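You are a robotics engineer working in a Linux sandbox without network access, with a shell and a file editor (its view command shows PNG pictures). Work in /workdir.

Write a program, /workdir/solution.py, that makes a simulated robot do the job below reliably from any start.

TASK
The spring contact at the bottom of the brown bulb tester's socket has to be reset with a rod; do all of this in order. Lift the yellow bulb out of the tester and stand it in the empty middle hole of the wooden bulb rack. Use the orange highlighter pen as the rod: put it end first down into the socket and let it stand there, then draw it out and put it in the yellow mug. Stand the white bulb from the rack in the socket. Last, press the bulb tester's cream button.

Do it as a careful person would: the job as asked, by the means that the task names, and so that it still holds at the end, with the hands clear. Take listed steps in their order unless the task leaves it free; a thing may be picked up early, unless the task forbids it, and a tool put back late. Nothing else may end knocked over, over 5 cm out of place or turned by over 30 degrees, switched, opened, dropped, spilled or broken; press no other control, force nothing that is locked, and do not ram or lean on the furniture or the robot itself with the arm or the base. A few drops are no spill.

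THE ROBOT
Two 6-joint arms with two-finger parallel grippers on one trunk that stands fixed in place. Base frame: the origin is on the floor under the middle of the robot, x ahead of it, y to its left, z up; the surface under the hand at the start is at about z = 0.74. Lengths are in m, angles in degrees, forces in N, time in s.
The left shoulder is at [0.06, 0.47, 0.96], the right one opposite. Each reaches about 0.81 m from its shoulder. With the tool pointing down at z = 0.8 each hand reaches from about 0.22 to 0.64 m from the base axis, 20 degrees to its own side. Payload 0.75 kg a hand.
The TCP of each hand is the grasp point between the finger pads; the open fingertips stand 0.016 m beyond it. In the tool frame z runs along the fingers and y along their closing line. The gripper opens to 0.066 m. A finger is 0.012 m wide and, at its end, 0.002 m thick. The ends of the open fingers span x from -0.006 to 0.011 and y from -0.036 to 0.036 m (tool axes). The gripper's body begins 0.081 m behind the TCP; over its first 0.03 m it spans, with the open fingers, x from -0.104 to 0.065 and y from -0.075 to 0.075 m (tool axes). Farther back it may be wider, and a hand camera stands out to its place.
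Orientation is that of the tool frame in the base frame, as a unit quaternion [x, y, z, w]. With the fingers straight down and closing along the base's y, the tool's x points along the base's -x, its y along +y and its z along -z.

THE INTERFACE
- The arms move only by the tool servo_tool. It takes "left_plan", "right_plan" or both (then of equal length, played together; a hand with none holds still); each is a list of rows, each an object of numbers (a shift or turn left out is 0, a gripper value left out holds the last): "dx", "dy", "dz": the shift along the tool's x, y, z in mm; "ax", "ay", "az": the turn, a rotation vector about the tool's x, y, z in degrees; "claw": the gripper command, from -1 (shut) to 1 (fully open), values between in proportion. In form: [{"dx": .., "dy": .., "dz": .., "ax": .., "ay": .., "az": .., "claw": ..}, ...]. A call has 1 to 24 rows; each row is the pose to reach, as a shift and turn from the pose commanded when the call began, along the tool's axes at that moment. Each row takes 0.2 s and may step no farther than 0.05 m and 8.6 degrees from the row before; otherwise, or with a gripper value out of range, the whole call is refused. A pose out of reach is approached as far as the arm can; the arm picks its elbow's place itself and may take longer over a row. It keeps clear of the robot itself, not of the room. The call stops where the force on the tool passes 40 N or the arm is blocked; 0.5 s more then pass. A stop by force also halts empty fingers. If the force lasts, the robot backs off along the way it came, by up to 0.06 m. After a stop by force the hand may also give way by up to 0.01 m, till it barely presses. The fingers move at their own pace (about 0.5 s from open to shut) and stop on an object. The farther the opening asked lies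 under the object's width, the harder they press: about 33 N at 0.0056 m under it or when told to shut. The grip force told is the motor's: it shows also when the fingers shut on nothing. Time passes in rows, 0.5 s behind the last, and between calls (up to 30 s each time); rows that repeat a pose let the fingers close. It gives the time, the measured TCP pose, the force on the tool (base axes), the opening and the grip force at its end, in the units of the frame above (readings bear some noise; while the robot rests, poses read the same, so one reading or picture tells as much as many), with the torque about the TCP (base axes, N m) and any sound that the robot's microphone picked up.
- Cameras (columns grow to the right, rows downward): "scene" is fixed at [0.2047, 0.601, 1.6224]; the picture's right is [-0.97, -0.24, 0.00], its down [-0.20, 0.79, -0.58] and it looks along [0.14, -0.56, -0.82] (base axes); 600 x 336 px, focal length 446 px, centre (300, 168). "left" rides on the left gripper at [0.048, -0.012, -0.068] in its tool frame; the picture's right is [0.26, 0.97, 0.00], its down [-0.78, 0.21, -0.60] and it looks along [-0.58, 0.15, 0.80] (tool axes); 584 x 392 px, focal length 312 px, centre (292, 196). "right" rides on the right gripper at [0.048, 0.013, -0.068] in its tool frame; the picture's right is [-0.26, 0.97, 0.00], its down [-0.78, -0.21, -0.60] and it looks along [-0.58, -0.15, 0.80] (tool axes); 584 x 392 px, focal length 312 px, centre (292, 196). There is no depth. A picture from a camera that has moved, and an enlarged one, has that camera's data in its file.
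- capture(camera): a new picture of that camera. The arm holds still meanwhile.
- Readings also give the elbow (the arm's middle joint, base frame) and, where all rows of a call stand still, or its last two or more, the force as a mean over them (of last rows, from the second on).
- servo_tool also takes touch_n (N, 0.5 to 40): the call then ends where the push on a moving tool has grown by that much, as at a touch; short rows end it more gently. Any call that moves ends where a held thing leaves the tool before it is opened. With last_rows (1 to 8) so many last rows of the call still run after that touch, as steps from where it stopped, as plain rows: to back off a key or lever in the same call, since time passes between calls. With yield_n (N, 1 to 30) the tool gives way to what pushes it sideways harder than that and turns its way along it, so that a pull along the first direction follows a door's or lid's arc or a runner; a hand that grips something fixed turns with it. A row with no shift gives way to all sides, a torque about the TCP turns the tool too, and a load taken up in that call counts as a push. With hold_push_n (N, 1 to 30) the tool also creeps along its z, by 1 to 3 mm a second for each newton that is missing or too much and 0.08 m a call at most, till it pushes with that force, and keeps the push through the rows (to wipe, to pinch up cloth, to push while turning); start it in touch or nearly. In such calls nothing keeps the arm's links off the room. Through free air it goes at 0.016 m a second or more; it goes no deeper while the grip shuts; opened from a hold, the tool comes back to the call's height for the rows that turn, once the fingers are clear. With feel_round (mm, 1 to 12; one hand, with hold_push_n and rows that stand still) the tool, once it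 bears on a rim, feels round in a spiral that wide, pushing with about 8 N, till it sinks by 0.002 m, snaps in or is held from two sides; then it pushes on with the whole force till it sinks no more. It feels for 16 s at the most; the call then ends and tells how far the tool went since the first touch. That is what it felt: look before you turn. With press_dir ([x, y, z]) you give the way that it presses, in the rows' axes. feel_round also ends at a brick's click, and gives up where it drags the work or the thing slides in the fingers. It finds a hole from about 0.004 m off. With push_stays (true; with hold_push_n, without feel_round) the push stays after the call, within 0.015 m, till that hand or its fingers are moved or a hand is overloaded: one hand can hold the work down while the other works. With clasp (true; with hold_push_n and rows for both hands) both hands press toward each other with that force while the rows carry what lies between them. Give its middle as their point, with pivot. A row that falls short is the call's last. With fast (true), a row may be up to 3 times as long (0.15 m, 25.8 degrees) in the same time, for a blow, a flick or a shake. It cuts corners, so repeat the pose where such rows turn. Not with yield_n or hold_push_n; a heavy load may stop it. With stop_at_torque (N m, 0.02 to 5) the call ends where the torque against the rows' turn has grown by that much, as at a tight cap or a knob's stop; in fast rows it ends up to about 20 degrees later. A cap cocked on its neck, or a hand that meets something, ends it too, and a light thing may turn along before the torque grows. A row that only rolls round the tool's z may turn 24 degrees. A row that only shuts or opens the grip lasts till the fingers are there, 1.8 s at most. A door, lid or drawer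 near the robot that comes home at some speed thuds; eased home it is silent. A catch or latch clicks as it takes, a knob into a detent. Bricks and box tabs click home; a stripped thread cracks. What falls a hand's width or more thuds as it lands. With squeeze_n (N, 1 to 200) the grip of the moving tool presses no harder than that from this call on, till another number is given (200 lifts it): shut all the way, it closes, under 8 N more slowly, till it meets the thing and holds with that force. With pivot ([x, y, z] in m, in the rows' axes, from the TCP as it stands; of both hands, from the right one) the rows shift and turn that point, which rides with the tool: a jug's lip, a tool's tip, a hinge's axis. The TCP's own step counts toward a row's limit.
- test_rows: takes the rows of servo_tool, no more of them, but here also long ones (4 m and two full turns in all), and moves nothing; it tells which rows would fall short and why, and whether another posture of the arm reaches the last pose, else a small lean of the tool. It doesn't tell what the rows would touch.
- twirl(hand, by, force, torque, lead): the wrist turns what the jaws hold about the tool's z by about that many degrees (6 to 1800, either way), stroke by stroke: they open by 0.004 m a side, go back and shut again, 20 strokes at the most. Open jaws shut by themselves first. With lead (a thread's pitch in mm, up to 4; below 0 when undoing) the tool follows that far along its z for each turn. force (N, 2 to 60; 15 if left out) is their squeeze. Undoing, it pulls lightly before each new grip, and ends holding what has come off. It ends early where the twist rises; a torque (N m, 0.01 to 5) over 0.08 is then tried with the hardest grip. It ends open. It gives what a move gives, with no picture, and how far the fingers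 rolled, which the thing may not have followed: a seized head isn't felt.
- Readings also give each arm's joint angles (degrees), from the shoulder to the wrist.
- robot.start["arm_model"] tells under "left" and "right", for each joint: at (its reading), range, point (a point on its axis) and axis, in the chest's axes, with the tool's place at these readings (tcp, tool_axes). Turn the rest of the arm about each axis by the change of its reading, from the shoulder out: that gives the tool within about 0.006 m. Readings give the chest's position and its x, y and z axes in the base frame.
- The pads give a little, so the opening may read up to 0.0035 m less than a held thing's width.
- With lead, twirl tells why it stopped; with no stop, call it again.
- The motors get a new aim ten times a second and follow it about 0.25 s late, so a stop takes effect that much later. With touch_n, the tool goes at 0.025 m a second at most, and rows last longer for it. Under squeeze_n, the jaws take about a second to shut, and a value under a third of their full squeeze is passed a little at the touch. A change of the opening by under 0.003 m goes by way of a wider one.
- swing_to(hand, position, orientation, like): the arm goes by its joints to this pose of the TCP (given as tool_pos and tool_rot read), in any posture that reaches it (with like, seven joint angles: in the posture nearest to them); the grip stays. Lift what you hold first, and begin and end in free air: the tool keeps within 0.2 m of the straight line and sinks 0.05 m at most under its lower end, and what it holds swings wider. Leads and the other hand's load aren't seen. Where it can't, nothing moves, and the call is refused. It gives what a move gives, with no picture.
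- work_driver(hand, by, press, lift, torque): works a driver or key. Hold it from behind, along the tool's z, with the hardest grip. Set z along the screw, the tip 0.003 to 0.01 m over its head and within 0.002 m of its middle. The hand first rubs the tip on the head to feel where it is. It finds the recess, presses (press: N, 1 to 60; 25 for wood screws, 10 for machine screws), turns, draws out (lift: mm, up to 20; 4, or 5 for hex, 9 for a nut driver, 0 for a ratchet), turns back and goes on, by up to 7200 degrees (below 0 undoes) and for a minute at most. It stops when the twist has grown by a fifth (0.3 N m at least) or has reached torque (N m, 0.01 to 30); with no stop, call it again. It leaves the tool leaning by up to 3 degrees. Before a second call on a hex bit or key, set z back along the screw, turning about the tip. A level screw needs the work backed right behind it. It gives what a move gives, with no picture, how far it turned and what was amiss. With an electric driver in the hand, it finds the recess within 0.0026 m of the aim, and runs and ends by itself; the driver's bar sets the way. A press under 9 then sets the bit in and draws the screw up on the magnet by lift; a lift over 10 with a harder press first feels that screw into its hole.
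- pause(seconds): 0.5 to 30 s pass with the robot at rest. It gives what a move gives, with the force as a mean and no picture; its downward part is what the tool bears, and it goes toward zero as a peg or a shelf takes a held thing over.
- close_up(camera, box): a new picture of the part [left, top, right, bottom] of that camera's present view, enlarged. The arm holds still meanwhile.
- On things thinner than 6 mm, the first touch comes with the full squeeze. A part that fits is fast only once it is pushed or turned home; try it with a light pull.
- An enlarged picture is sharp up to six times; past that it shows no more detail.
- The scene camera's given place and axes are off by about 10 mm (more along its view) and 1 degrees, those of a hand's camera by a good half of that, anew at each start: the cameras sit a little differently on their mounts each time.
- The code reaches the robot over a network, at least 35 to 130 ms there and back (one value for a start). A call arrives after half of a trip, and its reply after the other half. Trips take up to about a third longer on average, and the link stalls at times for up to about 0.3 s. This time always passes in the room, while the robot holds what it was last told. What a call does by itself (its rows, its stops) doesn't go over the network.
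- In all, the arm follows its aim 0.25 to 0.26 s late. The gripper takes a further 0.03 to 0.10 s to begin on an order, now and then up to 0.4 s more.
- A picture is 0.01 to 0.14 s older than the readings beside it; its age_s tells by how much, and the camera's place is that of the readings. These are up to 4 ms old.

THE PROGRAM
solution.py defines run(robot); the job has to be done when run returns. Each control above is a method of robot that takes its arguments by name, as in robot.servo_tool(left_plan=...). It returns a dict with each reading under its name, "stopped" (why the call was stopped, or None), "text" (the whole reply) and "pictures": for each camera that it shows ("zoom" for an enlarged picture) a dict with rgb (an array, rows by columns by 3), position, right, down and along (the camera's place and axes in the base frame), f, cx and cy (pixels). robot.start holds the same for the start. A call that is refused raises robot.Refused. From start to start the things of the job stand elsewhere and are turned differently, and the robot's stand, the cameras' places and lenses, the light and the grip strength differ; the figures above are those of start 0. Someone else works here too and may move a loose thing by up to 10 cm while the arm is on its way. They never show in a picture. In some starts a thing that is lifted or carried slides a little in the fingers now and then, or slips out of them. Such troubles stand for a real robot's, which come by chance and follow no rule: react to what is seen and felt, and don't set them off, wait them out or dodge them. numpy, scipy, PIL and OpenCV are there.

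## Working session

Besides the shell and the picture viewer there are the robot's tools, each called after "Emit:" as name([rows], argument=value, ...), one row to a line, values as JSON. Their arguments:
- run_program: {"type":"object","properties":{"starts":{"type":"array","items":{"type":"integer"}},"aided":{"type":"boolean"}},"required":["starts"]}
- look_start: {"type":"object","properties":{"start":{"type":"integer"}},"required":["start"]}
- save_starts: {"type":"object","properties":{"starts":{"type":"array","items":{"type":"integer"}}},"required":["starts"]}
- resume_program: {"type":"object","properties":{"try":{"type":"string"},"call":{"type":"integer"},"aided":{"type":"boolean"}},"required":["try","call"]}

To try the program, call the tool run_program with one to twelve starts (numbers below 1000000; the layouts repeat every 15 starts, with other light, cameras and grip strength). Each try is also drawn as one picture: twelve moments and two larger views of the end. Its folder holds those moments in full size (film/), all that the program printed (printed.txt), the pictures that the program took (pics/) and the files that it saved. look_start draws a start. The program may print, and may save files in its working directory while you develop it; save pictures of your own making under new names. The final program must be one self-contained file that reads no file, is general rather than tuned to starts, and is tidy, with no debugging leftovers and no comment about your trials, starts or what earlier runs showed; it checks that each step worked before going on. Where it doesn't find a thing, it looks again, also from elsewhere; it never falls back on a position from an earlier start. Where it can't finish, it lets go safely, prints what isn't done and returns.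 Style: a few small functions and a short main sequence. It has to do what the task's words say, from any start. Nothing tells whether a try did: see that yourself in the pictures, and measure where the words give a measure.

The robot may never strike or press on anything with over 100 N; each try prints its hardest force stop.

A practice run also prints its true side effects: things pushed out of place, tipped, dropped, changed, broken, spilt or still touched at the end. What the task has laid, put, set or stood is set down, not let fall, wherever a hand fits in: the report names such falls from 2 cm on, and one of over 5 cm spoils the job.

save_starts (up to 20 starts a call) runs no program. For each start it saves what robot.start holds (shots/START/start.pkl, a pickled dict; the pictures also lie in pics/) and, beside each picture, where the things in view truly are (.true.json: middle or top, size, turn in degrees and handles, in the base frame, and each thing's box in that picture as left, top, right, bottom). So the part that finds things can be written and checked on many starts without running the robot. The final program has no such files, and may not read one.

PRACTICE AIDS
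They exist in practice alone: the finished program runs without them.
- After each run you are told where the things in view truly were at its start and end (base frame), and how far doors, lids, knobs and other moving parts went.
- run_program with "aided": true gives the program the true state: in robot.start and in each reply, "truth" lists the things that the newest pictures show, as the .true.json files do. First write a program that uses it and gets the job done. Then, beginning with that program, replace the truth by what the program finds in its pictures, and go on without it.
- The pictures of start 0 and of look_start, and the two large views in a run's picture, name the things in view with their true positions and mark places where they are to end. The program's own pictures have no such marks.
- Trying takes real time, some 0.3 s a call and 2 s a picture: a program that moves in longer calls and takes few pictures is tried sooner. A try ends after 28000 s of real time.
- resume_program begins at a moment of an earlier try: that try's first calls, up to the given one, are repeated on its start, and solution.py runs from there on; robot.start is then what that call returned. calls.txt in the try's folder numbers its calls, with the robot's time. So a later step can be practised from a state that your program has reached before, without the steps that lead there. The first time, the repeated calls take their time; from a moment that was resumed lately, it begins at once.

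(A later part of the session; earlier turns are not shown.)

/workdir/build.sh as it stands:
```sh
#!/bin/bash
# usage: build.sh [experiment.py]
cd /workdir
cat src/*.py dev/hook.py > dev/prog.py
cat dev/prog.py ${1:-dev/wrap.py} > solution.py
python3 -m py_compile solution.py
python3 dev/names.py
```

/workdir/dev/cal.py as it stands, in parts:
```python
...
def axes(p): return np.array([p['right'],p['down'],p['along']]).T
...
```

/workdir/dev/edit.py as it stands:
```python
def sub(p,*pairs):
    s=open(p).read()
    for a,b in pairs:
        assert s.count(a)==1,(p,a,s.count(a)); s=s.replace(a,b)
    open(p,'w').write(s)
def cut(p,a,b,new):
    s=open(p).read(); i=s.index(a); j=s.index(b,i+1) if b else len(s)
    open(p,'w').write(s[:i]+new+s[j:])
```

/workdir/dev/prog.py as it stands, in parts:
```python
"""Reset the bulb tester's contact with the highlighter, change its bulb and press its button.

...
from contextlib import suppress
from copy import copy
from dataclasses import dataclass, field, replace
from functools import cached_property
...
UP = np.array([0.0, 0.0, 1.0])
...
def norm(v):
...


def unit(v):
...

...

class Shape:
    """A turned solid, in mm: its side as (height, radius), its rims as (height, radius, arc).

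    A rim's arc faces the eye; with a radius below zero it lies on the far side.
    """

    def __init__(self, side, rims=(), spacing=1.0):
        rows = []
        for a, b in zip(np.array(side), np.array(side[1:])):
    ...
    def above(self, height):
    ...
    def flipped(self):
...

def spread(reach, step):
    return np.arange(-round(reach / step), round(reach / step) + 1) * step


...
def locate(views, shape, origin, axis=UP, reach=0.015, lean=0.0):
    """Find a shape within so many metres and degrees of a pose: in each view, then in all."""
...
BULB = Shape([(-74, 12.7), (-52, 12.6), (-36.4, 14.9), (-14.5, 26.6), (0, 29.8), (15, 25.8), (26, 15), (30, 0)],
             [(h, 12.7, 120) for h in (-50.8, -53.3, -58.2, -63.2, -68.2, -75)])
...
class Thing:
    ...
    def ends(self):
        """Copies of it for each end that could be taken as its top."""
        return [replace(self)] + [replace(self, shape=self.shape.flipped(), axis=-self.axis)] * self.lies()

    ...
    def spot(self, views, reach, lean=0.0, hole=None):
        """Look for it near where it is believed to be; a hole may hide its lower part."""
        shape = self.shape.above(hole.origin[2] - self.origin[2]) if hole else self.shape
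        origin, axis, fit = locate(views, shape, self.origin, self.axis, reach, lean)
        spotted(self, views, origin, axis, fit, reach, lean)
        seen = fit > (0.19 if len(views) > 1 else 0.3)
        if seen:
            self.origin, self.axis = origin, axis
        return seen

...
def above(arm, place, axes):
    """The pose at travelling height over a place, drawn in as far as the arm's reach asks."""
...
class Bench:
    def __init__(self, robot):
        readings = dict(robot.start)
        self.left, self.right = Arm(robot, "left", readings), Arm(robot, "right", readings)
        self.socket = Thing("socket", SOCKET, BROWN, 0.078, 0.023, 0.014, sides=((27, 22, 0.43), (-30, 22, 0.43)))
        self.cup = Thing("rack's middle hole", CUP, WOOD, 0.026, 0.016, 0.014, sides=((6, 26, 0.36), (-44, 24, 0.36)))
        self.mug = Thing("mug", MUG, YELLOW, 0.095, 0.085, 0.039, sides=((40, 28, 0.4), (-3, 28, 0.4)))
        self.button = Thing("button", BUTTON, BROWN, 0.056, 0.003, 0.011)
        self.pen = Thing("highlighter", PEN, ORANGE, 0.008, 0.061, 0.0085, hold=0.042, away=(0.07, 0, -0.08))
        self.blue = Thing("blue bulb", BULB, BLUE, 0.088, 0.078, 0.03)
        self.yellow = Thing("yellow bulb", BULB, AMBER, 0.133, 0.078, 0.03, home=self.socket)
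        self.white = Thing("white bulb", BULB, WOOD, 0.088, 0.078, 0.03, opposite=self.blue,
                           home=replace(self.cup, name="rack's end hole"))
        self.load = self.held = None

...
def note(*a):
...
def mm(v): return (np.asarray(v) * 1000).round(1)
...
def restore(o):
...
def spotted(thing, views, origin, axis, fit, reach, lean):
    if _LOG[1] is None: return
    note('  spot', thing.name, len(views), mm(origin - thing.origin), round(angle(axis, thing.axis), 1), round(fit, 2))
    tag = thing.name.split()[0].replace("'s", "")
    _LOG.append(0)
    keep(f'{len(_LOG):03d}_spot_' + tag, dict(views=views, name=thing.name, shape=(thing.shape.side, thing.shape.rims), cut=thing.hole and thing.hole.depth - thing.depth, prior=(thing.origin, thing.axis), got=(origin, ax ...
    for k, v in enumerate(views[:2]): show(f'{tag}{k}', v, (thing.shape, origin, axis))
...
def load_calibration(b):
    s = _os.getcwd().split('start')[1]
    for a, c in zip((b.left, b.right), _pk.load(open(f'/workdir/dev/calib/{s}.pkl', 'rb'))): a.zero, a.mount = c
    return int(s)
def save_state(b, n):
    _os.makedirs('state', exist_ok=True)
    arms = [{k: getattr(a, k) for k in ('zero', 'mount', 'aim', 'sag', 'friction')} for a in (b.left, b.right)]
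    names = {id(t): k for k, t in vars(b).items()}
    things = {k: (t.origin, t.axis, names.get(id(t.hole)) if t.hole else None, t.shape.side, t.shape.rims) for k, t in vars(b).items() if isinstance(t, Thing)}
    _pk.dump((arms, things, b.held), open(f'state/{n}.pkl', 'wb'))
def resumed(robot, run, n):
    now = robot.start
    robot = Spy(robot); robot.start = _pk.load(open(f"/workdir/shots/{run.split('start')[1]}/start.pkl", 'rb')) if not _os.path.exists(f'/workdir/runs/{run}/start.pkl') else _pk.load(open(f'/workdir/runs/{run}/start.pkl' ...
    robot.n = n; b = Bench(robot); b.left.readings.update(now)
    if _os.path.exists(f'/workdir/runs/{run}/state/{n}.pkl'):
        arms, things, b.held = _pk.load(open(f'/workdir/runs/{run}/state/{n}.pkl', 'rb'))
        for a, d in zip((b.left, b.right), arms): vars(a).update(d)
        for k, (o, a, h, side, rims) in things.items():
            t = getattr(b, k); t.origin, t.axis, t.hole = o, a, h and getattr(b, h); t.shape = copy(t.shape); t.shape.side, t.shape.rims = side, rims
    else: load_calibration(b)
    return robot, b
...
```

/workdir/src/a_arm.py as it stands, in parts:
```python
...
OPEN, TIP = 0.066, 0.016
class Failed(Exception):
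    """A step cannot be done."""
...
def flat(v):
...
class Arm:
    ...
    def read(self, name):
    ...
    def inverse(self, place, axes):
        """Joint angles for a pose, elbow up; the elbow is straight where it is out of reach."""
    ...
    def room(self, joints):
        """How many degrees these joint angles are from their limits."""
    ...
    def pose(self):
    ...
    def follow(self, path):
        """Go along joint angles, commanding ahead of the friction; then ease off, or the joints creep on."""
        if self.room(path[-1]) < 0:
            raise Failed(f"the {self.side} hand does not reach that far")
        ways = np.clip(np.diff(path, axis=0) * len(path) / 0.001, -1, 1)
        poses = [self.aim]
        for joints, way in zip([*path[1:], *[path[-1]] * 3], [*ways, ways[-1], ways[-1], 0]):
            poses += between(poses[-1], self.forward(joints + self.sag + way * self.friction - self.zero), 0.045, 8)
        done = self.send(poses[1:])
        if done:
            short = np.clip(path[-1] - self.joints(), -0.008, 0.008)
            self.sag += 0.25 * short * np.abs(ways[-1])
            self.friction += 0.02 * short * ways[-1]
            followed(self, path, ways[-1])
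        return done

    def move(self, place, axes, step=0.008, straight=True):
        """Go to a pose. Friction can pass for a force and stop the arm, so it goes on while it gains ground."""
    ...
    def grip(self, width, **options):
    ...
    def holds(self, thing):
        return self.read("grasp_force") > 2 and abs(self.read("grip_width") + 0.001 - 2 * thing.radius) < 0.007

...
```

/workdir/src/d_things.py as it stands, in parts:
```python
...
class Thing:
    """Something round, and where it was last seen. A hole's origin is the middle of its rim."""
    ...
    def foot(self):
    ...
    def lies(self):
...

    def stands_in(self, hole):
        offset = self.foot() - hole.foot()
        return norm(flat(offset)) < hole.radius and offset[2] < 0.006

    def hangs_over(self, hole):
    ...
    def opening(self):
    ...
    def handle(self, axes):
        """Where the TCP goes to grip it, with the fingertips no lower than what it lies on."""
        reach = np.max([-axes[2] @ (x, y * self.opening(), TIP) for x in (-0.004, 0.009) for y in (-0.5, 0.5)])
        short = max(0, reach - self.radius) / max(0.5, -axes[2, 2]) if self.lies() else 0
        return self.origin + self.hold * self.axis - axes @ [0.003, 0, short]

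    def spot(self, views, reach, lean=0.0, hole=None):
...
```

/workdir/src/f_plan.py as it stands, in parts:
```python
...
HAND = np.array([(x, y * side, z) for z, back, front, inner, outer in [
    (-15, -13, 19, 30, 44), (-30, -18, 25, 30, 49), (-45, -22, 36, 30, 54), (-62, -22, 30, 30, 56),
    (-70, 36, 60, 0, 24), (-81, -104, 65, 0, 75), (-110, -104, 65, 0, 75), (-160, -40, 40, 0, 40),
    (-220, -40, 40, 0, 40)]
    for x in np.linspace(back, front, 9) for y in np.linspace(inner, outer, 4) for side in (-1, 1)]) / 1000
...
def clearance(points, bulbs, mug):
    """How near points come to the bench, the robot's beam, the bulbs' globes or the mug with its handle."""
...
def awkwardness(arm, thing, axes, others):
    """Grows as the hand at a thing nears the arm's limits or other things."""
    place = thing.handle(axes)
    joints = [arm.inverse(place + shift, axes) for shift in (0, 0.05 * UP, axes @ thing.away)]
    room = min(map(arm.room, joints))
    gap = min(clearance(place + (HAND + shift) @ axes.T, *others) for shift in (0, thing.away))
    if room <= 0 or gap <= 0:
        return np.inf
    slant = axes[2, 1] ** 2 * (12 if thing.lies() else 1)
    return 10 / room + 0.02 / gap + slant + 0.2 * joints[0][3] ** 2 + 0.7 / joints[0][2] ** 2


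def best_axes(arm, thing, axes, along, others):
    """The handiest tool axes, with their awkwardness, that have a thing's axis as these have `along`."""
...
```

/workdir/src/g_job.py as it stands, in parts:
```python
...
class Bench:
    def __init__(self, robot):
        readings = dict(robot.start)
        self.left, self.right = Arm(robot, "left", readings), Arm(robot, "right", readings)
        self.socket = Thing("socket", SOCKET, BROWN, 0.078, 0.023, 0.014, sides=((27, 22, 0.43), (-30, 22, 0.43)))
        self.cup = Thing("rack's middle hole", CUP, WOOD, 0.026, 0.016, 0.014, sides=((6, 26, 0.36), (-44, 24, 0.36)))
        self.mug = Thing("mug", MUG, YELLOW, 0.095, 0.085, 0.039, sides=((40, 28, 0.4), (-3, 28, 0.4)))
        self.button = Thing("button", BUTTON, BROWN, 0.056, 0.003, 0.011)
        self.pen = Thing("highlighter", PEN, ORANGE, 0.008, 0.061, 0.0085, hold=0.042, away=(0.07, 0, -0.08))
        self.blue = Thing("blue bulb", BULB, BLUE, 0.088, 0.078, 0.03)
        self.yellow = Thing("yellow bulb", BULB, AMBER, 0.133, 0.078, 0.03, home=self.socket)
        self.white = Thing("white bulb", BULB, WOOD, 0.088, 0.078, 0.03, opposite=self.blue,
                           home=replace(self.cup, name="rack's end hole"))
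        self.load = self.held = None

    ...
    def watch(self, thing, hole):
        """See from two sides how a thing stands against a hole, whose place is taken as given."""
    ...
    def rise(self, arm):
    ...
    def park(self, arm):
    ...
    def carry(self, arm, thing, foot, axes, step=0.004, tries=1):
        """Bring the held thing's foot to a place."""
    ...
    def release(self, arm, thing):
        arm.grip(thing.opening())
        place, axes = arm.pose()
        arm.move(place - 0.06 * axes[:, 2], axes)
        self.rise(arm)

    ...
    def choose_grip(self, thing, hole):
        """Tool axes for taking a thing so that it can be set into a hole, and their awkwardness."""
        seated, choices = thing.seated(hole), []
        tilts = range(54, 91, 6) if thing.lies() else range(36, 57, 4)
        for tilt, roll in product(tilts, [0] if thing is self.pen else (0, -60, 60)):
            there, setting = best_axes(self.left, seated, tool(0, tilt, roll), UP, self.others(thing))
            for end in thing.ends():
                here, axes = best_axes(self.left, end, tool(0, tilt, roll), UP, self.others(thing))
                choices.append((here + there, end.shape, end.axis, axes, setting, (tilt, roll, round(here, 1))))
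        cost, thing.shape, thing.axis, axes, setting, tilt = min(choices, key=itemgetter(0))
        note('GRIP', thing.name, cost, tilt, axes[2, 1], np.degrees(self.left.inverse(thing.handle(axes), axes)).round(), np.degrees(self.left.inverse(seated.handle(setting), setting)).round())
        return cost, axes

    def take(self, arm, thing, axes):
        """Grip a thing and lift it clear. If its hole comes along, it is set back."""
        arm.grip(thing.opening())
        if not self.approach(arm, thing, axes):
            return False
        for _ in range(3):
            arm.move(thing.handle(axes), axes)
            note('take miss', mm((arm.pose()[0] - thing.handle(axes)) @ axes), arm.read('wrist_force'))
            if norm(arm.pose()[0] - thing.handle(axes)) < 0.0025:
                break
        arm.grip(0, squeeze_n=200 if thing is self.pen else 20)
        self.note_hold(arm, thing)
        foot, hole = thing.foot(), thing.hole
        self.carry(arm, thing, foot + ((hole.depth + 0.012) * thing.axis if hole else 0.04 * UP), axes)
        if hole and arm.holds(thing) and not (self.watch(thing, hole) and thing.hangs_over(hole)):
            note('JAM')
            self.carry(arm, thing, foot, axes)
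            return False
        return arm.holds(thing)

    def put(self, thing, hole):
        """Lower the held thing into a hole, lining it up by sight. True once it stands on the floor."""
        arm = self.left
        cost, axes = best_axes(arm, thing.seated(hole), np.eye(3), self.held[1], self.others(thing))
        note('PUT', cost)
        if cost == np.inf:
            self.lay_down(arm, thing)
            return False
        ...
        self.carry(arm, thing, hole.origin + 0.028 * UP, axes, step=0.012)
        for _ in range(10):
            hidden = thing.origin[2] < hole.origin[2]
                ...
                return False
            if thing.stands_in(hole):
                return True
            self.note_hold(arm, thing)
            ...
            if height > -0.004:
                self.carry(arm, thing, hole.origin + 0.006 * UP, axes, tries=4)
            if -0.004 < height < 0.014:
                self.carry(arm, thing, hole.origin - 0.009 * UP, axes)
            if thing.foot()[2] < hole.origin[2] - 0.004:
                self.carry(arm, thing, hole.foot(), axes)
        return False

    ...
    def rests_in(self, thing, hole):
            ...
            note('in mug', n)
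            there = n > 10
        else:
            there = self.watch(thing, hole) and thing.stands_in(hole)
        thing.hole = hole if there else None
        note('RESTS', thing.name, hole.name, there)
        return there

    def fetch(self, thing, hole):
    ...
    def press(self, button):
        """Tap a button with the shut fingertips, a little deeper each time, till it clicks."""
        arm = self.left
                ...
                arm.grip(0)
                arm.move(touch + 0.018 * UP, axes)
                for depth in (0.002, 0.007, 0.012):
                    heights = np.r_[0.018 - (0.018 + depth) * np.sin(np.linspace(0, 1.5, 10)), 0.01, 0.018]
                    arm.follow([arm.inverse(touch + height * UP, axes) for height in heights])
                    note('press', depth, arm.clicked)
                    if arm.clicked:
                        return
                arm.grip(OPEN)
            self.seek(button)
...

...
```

View /workdir/view/a.png

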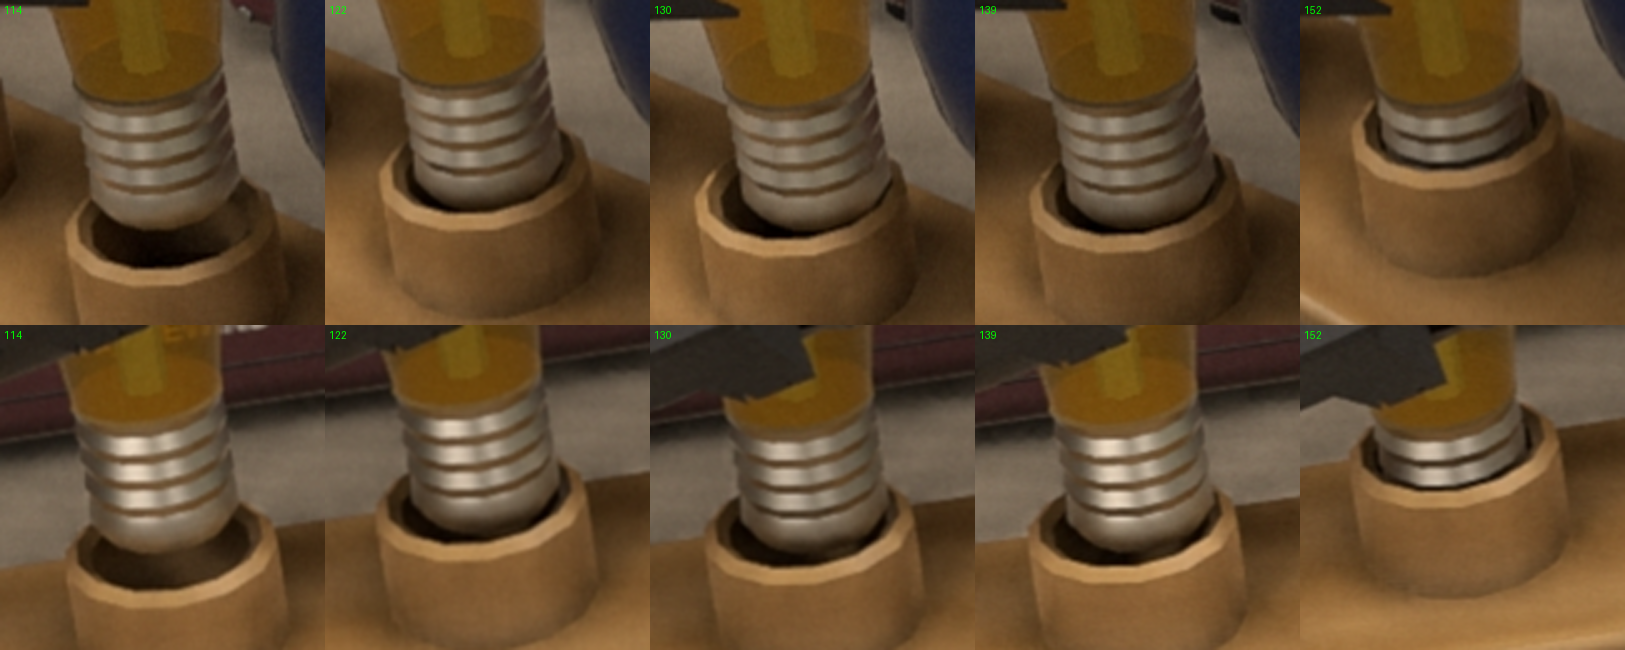

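```bash
cd /workdir && cp -r src old/src_0520 && cp dev/prog.py dev/prog_old.py && cat > /tmp/ed.py <<'E'
import sys; sys.path.insert(0,'/workdir/dev')
from edit import *
cut('src/c_shape.py','class Shape:','def spread(', '''@dataclass(frozen=True)
class Shape:
    """A turned solid, in mm: its side as (height, radius), its rims as (height, radius, arc).

    A rim's arc faces the eye; with a radius below zero it lies on the far side.
    """

    side: list
    rims: list
    spacing: float = 1.0
    lowest: float = -1.0    # in metres; what is lower is hidden
    upright: int = 1

    def outline(self, origin, axis, eye):
        """Points and tangents of the edges that an eye sees of it."""
        axis = axis * self.upright
        beside = unit(np.cross(axis, eye - origin))
        frame = np.array([np.cross(beside, axis), beside, axis])
        out, _, up = 1000 * frame @ (eye - origin)
        (height, radius), (rise, widen) = np.transpose(self.side[1:]), np.diff(self.side, axis=0).T
        horizon = np.degrees(np.arccos(np.clip((radius + widen / rise * (up - height)) / (out + 1e-9), -1, 1)))
        corners = np.c_[np.repeat(self.side, 2, axis=0)[1:-1], np.repeat(horizon, 2)]
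        strokes = [(a, b) for a, b in zip(corners, corners[1:]) if 0 < a[2] + b[2] < 360]
        first, last = np.swapaxes(strokes + [((h, r, 0), (h, r, arc / 2)) for h, r, arc in self.rims], 0, 1)
        change = last - first
        lengths = np.hypot(*change.T[:2]) + np.abs(np.radians(change[:, 2]) * first[:, 1])
        marks = np.arange(self.spacing / 2, lengths.sum(), self.spacing)
        part, stroke = np.modf(np.interp(marks, np.r_[0, lengths.cumsum()], np.arange(len(lengths) + 1)))
        height, radius, around = (first[stroke.astype(int)] + np.c_[part, part + 1e-3].T[..., None] * change[stroke.astype(int)]).T
        half = np.stack([radius * np.cos(np.radians(around)), radius * np.sin(np.radians(around)), height], -1) / 1000
        half = half[half[:, 0, 2] * self.upright > self.lowest]
        points = origin + np.vstack([half, half * [1, -1, 1]]) @ frame
        return points[:, 0], unit(points[:, 1] - points[:, 0])


''')
sub('src/d_things.py',("shape=self.shape.flipped()","shape=replace(self.shape, upright=-self.shape.upright)"),
("shape = self.shape.above(hole.origin[2] - self.origin[2]) if hole else self.shape","shape = replace(self.shape, lowest=hole.origin[2] - self.origin[2] if hole else -1)"))
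sub('src/a_arm.py',("from copy import copy\n",""))
sub('dev/hook.py',("shape=(thing.shape.side, thing.shape.rims)","shape=thing.shape.upright"),
("t.shape.side, t.shape.rims) for k","t.shape.upright) for k"),
("(o, a, h, side, rims) in","(o, a, h, up) in"),("t.shape = copy(t.shape); t.shape.side, t.shape.rims = side, rims","t.shape = replace(t.shape, upright=up)"))
E
python3 /tmp/ed.py && ./build.sh && cat dev/t37.py && cat > dev/t39.py <<'E'
# old against new outline on kept spots
from t13 import *
import prog_old as old, collections
S={'yellow bulb':'BULB','white bulb':'BULB','highlighter':'PEN','socket':'SOCKET',"rack's middle hole":'CUP',"rack's end hole":'CUP','mug':'MUG','button':'BUTTON'}
R=collections.defaultdict(list); tt=[0,0]
ks=sorted(sum([glob.glob(f'/workdir/runs/{r}*/kept/*spot*') for r in sys.argv[2:]],[]))[::int(sys.argv[1])]
for k in ks:
    d=restore(k); new=globals()[S[d['name']]]; o=getattr(old,S[d['name']])
    if d['name']=='highlighter' and d['shape'][0][0,0]>0: new=replace(new,upright=-1); o=o.flipped()
    z=d['prior'][0][2]; low=-1
    if 'bulb' in d['name'] or d['name']=='highlighter' and d['prior'][1][2]>.5:
        low=(.818 if d['prior'][0][0]>.6 else .766 if d['prior'][0][0]>.45 else .835)-z
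    [v.edges for v in d['views']]
    t=time.time(); a=locate(d['views'],o.above(low),*d['prior'],d['reach'],d['lean']); tt[0]+=time.time()-t
    t=time.time(); b=locate(d['views'],replace(new,lowest=low),*d['prior'],d['reach'],d['lean']); tt[1]+=time.time()-t
    R[d['name'],len(d['views'])].append((a[2],b[2],1000*norm(a[0]-b[0])))
    if norm(a[0]-b[0])>.003: print(k[14:],round(a[2],2),round(b[2],2),mm(b[0]-a[0]))
for n,r in R.items(): print(n,len(r),*[np.percentile(np.array(r)[:,i],[0,10,50,90]).round(2) for i in range(3)])
print(tt)
E
cd dev && python3 t39.py 3 016 017 019
```

```text
from t13 import *
from collections import defaultdict
S={'yellow bulb':BULB,'white bulb':BULB,'blue bulb':BULB,'highlighter':PEN}; R=defaultdict(list)
for f in sorted(glob.glob('/workdir/runs/01[67]*/kept/*find_[ywb][ehl]*')):
    d=restore(f); v=d['views'][1]
    o,a,fit=locate([v],BULB.above(-.06),d['guess'],UP,.03)
    R[d['name']].append(f"{d['got'][2]:.2f}>{fit:.2f}/{(o-d['guess'])[2]*1000:.0f}".replace('0.',''))
for k,v in R.items(): print(k,*v)
016_start13/kept/125_023_spot_rack.pkl 0.48 0.44 [ 6.1 -0.3 -3.9]
016_start13/kept/295_066_spot_white.pkl 0.35 0.54 [-0.8  0.8  3.2]
017_start111/kept/220_050_spot_mug.pkl 0.62 0.6 [ 1.5 -6.2  4. ]
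('yellow bulb', 1) 9 [0.49 0.5  0.57 0.6 ] [0.5  0.51 0.55 0.59] [0.06 0.14 0.29 0.37]
('socket', 1) 57 [0.61 0.67 0.73 0.8 ] [0.6  0.67 0.73 0.8 ] [0.01 0.03 0.1  0.26]
("rack's middle hole", 1) 42 [0.4  0.48 0.54 0.68] [0.41 0.48 0.54 0.68] [0.01 0.02 0.09 0.24]
('highlighter', 1) 13 [0.6  0.62 0.66 0.73] [0.61 0.62 0.67 0.73] [0.02 0.02 0.08 0.44]
('highlighter', 2) 19 [0.08 0.5  0.59 0.65] [0.09 0.51 0.59 0.65] [0.   0.   0.02 0.06]
('mug', 1) 12 [0.46 0.49 0.59 0.62] [0.47 0.53 0.6  0.62] [0.02 0.03 0.08 0.85]
('white bulb', 1) 10 [0.44 0.48 0.51 0.6 ] [0.43 0.47 0.52 0.57] [0.03 0.05 0.1  0.75]
("rack's end hole", 1) 5 [0.58 0.59 0.6  0.62] [0.59 0.59 0.61 0.62] [0.04 0.05 0.11 0.18]
('button', 1) 5 [0.83 0.83 0.84 0.86] [0.82 0.83 0.84 0.86] [0.   0.01 0.02 0.04]
('yellow bulb', 2) 19 [0.08 0.36 0.45 0.52] [0.07 0.32 0.45 0.53] [0.04 0.05 0.26 1.56]
('white bulb', 2) 15 [0.35 0.36 0.45 0.52] [0.33 0.34 0.45 0.53] [0.01 0.03 0.11 0.52]
[17.4425528049469, 17.658781051635742]
```

```bash
cd /workdir/dev && cat > t37.py <<'E'
from t13 import *
from collections import defaultdict
R=defaultdict(list)
for f in sorted(glob.glob('/workdir/runs/01[67]*/kept/*find_[ywb][ehl]*')):
    d=restore(f); v=d['views'][1]
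    r=[locate([v],replace(BULB,lowest=l),d['guess'],UP,.03) for l in (-.06,-.036)]
    R[d['name']].append(f"{r[0][2]:.2f}>{r[1][2]:.2f}/{(r[1][0]-d['guess'])[2]*1000:.0f}".replace('0.',''))
for k,v in R.items(): print(k,*v)
E
python3 t37.py; cd ..; python3 dev/sheet.py 3 0.7 runs/017_start108/shown/*find_{blue,white}*
```

```text
yellow bulb 66>69/5 70>71/5 68>70/4 66>70/4 66>68/5 60>71/5 68>71/4 58>65/5 67>68/10 26>20/-38 66>66/5 62>66/4 69>70/5 71>73/3 38>55/-36 30>37/-33 44>53/-36 42>57/-39 65>67/4 69>70/3 69>71/5
blue bulb 47>57/2 47>61/2 49>64/1 46>60/1 48>62/2 29>60/2 41>62/1 43>59/2 39>60/4 48>63/3 45>61/2 49>62/3 50>64/1 45>59/2 43>53/-2 49>71/2 47>63/2 42>59/1 49>73/1 50>62/2
white bulb 45>44/5 45>43/2 48>47/4 44>45/3 48>49/4 51>48/5 46>46/3 43>42/4 43>41/5 44>44/5 43>44/4 49>48/5 50>50/2 21>17/-13 25>19/-7 51>48/4
```

View /workdir/view/a.png

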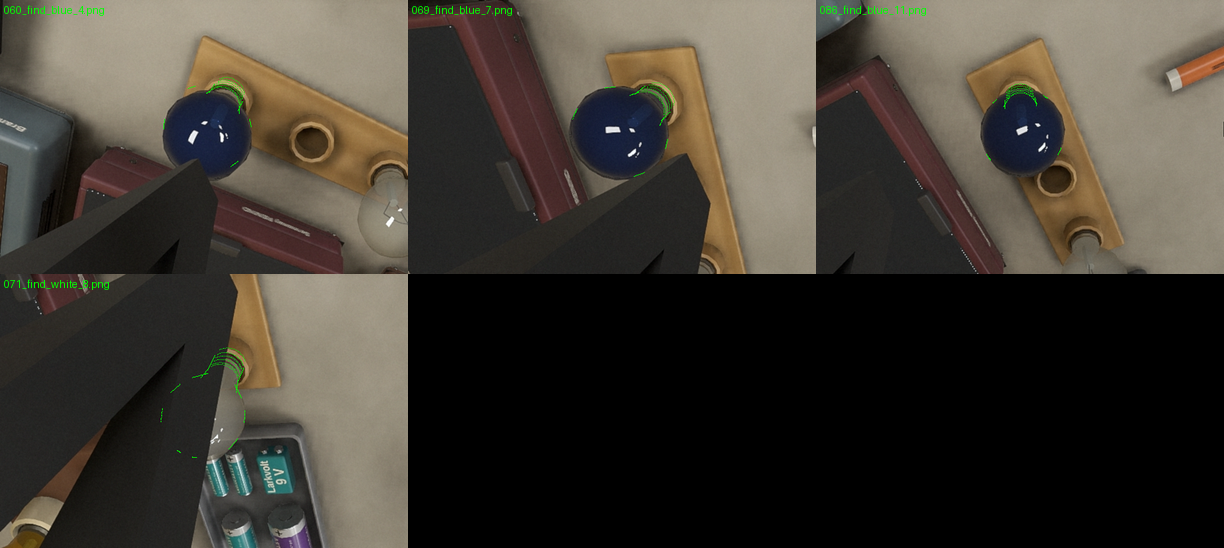

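```bash
cd /workdir && cat > /tmp/ed.py <<'E'
import sys; sys.path.insert(0,'/workdir/dev')
from edit import *
sub('src/a_arm.py',
('''        if self.room(path[-1]) < 0:
            raise Failed(f"the {self.side} hand does not reach that far")
''','''        path = np.clip(path, *np.radians(self.LIMITS) + self.zero)
'''),
('''abs(self.read("grip_width") + 0.001 - 2 * thing.radius) < 0.007''','''1.4 < self.read("grip_width") / thing.radius < 2.5'''))
sub('src/d_things.py',
('''        """Where the TCP goes to grip it, with the fingertips no lower than what it lies on."""
        reach = np.max([-axes[2] @ (x, y * self.opening(), TIP) for x in (-0.004, 0.009) for y in (-0.5, 0.5)])
        short = max(0, reach - self.radius) / max(0.5, -axes[2, 2]) if self.lies() else 0
        return self.origin + self.hold * self.axis - axes @ [0.003, 0, short]
''','''        """Where the TCP goes to grip it: well past its middle, but with the fingertips over the bench."""
        reach = max(-axes[2] @ (x, y * self.opening(), TIP) for x in (-0.004, 0.009) for y in (-0.5, 0.5))
        past = (self.radius - reach) / max(0.5, -axes[2, 2]) if self.lies() else 0.008
        return self.origin + self.hold * self.axis + axes @ [-0.003, 0, past]
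'''),
('''    def stands_in(self, hole):
        offset = self.foot() - hole.foot()
        return norm(flat(offset)) < hole.radius and offset[2] < 0.006
''','''    def stands_in(self, hole, within):
        offset = self.foot() - hole.foot()
        return norm(flat(offset)) < hole.radius and offset[2] < within
'''))
sub('src/f_plan.py',
('''    gap = min(clearance(place + (HAND + shift) @ axes.T, *others) for shift in (0, thing.away))
    if room <= 0 or gap <= 0:
        return np.inf
    slant = axes[2, 1] ** 2 * (12 if thing.lies() else 1)
    return 10 / room + 0.02 / gap + slant +''','''    gap = room > 0 and min(clearance(place + (HAND + shift) @ axes.T, *others) for shift in (0, thing.away))
    if gap <= 0:
        return np.inf
    return 10 / room + 0.02 / gap + 16 * axes[2, 1] ** 2 +'''),
("nears the arm's limits or other things.","nears the arm's limits or other things, or grips aslant."))
sub('src/g_job.py',
('Thing("blue bulb", BULB,','Thing("blue bulb", replace(BULB, lowest=-0.036),'),
('''        arm.move(place - 0.06 * axes[:, 2], axes)
        self.rise(arm)''','''        arm.move(place - 0.07 * axes[:, 2], axes)
        self.park(arm)'''),
("range(36, 57, 4)","range(32, 57, 4)"),("(0, -60, 60)","range(0, 360, 15)"),
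('''        arm.grip(0, squeeze_n=200 if thing is self.pen else 20)
''','''        if thing.lies():  # narrowed fingers get farther down
            arm.grip(2 * thing.radius + 0.003)
            arm.move(thing.origin + thing.hold * thing.axis - axes @ [0.003, 0, 0.005], axes)
        arm.grip(0)
'''),
("if thing.stands_in(hole):\n                return True","if thing.stands_in(hole, 0.003 + 0.0003 * attempt):\n                return True"),
("for _ in range(10):","for attempt in range(10):"),
("hole.origin + 0.006 * UP, axes, tries=4","hole.origin + 0.004 * UP, axes, tries=4"),
("hole.origin - 0.009 * UP, axes)","hole.origin - 0.009 * UP, axes, step=0.001)"),
("self.carry(arm, thing, hole.foot(), axes)","self.carry(arm, thing, hole.foot() - 0.003 * UP, axes, step=0.002)"),
('''            there = n > 10
        else:
            there = self.watch(thing, hole) and thing.stands_in(hole)
        thing.hole = hole if there else None
        note('RESTS', thing.name, hole.name, there)
        return there
''','''            there = n > 10
        else:
            there = self.watch(thing, hole) and thing.stands_in(hole, hole.depth)
        thing.hole = hole if there else None
        note('RESTS', thing.name, hole.name, there and thing.stands_in(hole, 0.005))
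        return there and thing.stands_in(hole, 0.005)
'''),
('''        """Tap a button with the shut fingertips, a little deeper each time, till it clicks."""''','''        """Push a button with the shut fingertips till it clicks."""'''),
('''                for depth in (0.002, 0.007, 0.012):
                    heights = np.r_[0.018 - (0.018 + depth) * np.sin(np.linspace(0, 1.5, 10)), 0.01, 0.018]
                    arm.follow([arm.inverse(touch + height * UP, axes) for height in heights])
                    note('press', depth, arm.clicked)
                    if arm.clicked:
                        return
''','''                arm.move(touch - depth * UP, axes, step=0.002)
                note('press', depth, mm(arm.pose()[0] - touch), arm.read('wrist_force'), arm.clicked)
                arm.move(touch + 0.03 * UP, axes)
                if arm.clicked:
                    return
'''),
("        for _ in range(3):\n            axes = best_axes(arm, button","        for depth in (0.009, 0.014, 0.02):\n            axes = best_axes(arm, button"),
("touch + 0.018 * UP","touch + 0.015 * UP"))
E
python3 /tmp/ed.py && ./build.sh && cat dev/t14.py; grep -h -B1 -A1 "press\|click" runs/016_start{1,5,8}/log.txt runs/017_start111/log.txt | cut -c1-140
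```

```text
from t13 import *
import os; os.chdir('/workdir'); sys.path.insert(0,'/workdir')
from truthlist import truth
for s in (0,1,2,3,4,5,6,8,9,10,11,12,13,14):
    r=Rb(); r.start=pickle.load(open(f'/workdir/shots/{s}/start.pkl','rb')); b=Bench(r); T={**truth(0),**truth(s)}
    for t in (b.yellow, b.white, b.blue, b.pen, b.socket, b.cup, b.mug, b.button): t.origin, t.axis = true_pose(t.name,T)
    if s in (0,5): b.choose_grip(b.yellow,b.cup)
    b.yellow.origin=b.cup.foot()+.078*UP
    if s in (0,5): b.choose_grip(b.white,b.socket)
    print(s,end=''); b.choose_grip(b.pen,b.socket)
    if s in (0,3,4,8): b.choose_grip(b.pen,b.mug); b.pen.origin,b.pen.axis=b.socket.foot()+.061*UP,UP; b.choose_grip(b.pen,b.mug)
[309]   width 0.0
[310] press 0.012 [-0.5  0.  11.5] [ 1.3 -0.1 -0.1] False
[311] press 0.005 [ 0.6 -0.8  6.9] [-3.8  3.9 -0.1] False
[312] TEXT heard: click
[312] press 0 [ 0.9 -0.5  3.2] [-0.9  0.6  1.2] True
[315]   width 0.0659
--
[310]   width 0.0
[311] press 0.012 [-2.1 -0.3 13. ] [-12.1   8.7  -2.2] False
[312] press 0.005 [-0.2 -1.2  6.8] [ 4.1 -3.7 -1.5] False
[313] TEXT heard: click
[313] press 0 [ 1.1 -1.6  4.4] [-2.4  3.2  1.3] True
[316]   width 0.066
--
[312]   width 0.0
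[313] press 0.012 [-1.  -0.6 10.9] [-8.1  5.4 -0.4] False
[314] press 0.005 [ 1.1 -0.7  6.6] [ 2.3 -1.2  0. ] False
[315] TEXT heard: click
[315] press 0 [ 0.8 -0.6  3.8] [-1.6  2.  -0.6] True
[318]   width 0.0658
--
[308]   width 0.0
[310] TEXT heard: click
[310] press 0.002 True
```

```bash
cd /workdir && sed -i 's/(0.009, 0.014, 0.02)/(0.004, 0.01, 0.016)/' src/g_job.py && ./build.sh && cd dev && time python3 t14.py | sed 's/np.float64//; s/  */ /g' && python3 mock.py 8
```

```text
 GRIP yellow bulb 10.6674 (40, 210, (4.4)) -0.3214 [ -28. 66. 36. 4. 38. -156.] [ -50. 66. 47. 3. 28. -154.]
 GRIP white bulb 3.7888 (48, 0, (1.8)) 0.0 [-37. 58. 64. -62. 34. 88.] [-28. 63. 45. 8. 24. -10.]
0 GRIP highlighter 7.5393 (90, 0, (4.6)) -0.309 [-58. 67. 49. -10. 48. -59.] [ -20. 67. 59. -138. 45. 147.]
 GRIP highlighter inf (54, 0, inf) -0.1045 [-51. 94. 0. -33. 101. -57.] [-21. 32. 116. -49. 73. 150.]
 GRIP highlighter 4.9877 (52, 0, (2.1)) 0.0 [-22. 63. 43. -41. 32. 53.] [-22. 30. 116. -48. 71. 149.]
1 GRIP highlighter 8.7145 (90, 0, (5.8)) -0.2588 [-59. 72. 38. -12. 60. -39.] [ -20. 67. 60. -138. 45. 147.]
2 GRIP highlighter 6.114 (90, 0, (3.2)) 0.1219 [-57. 48. 87. -9. 42. 155.] [ -20. 67. 59. -138. 45. 147.]
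3 GRIP highlighter 6.3886 (90, 0, (3.5)) 0.1908 [-67. 68. 46. -5. 56. 114.] [ -20. 67. 59. -138. 45. 147.]
 GRIP highlighter inf (54, 0, inf) 0.0175 [ -78. 121. 0. 143. 108. -117.] [-20. 30. 119. -48. 72. 151.]
 GRIP highlighter 5.01 (52, 0, (2.1)) 0.0 [-22. 63. 43. -41. 32. 53.] [-20. 29. 119. -48. 71. 150.]
4 GRIP highlighter 6.5283 (90, 0, (3.6)) 0.2756 [-61. 49. 84. -16. 34. 135.] [ -20. 67. 60. -138. 45. 147.]
 GRIP highlighter inf (54, 0, inf) -0.0698 [ -76. 111. 32. 136. 124. -141.] [-15. 41. 97. -55. 73. 138.]
 GRIP highlighter 5.0505 (52, 0, (2.3)) 0.0 [-22. 63. 43. -41. 32. 53.] [-15. 40. 97. -53. 72. 136.]
 GRIP yellow bulb 7.1511 (32, 195, (3.1)) -0.1372 [ -22. 65. 35. -5. 48. -155.] [ -44. 61. 52. -14. 36. -140.]
 GRIP white bulb 3.2284 (44, 0, (1.6)) 0.0 [-33. 54. 72. -58. 35. 89.] [-22. 60. 50. -12. 27. 17.]
5 GRIP highlighter 6.0484 (90, 0, (3.5)) -0.0349 [-56. 56. 70. 0. 52. -94.] [ -15. 64. 65. -134. 50. 146.]
6 GRIP highlighter 6.6873 (90, 0, (4.1)) 0.3256 [-60. 62. 59. 18. 69. -36.] [ -15. 64. 65. -134. 50. 146.]
8 GRIP highlighter 5.1884 (78, 0, (2.8)) -0.1045 [-66. 64. 55. -5. 74. 8.] [ -20. 63. 59. -121. 32. 132.]
 GRIP highlighter 9.3881 (72, 0, (3.3)) -0.1045 [-67. 69. 45. -4. 84. 7.] [ -71. 52. 90. 57. 92. -147.]
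 GRIP highlighter 4.9318 (52, 0, (2.2)) 0.0 [-22. 63. 43. -41. 32. 53.] [-23. 39. 99. -51. 73. 139.]
9 GRIP highlighter 10.581 (90, 0, (7.7)) 0.4067 [-61. 69. 45. 11. 87. -64.] [ -20. 67. 59. -138. 45. 147.]
10 GRIP highlighter 5.0039 (66, 0, (2.9)) 0.1219 [-70. 66. 53. 24. 44. 107.] [-21. 61. 54. -87. 25. 99.]
11 GRIP highlighter 4.1951 (78, 0, (1.8)) -0.0349 [-56. 57. 69. -15. 53. -79.] [ -20. 63. 59. -121. 32. 132.]
12 GRIP highlighter 4.4581 (84, 0, (1.8)) -0.0523 [-60. 59. 65. -7. 60. -29.] [ -20. 65. 60. -131. 38. 141.]
13 GRIP highlighter 8.5035 (90, 0, (5.6)) 0.2419 [-60. 72. 37. 15. 68. 9.] [ -20. 67. 59. -138. 45. 147.]
14 GRIP highlighter 20.1261 (90, 0, (17.2)) 0.0523 [-63. 58. 66. -3. 55. 164.] [ -20. 67. 60. -138. 45. 147.]
0 0 313
1 0.05 466
2 0.15 477
Not done, as the highlighter is not to be seen: standing the highlighter in the socket; putting the highlighter in the mug; standing the white bulb in the socket; pressing the button
3 0.3 273
4 0 285
5 0.05 439
6 0.15 503
Not done, as neither hand can get at the highlighter: putting the highlighter in the mug; standing the white bulb in the socket; pressing the button
7 0.3 340
real	0m28.658s
user	0m28.447s
sys	0m0.071s
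```

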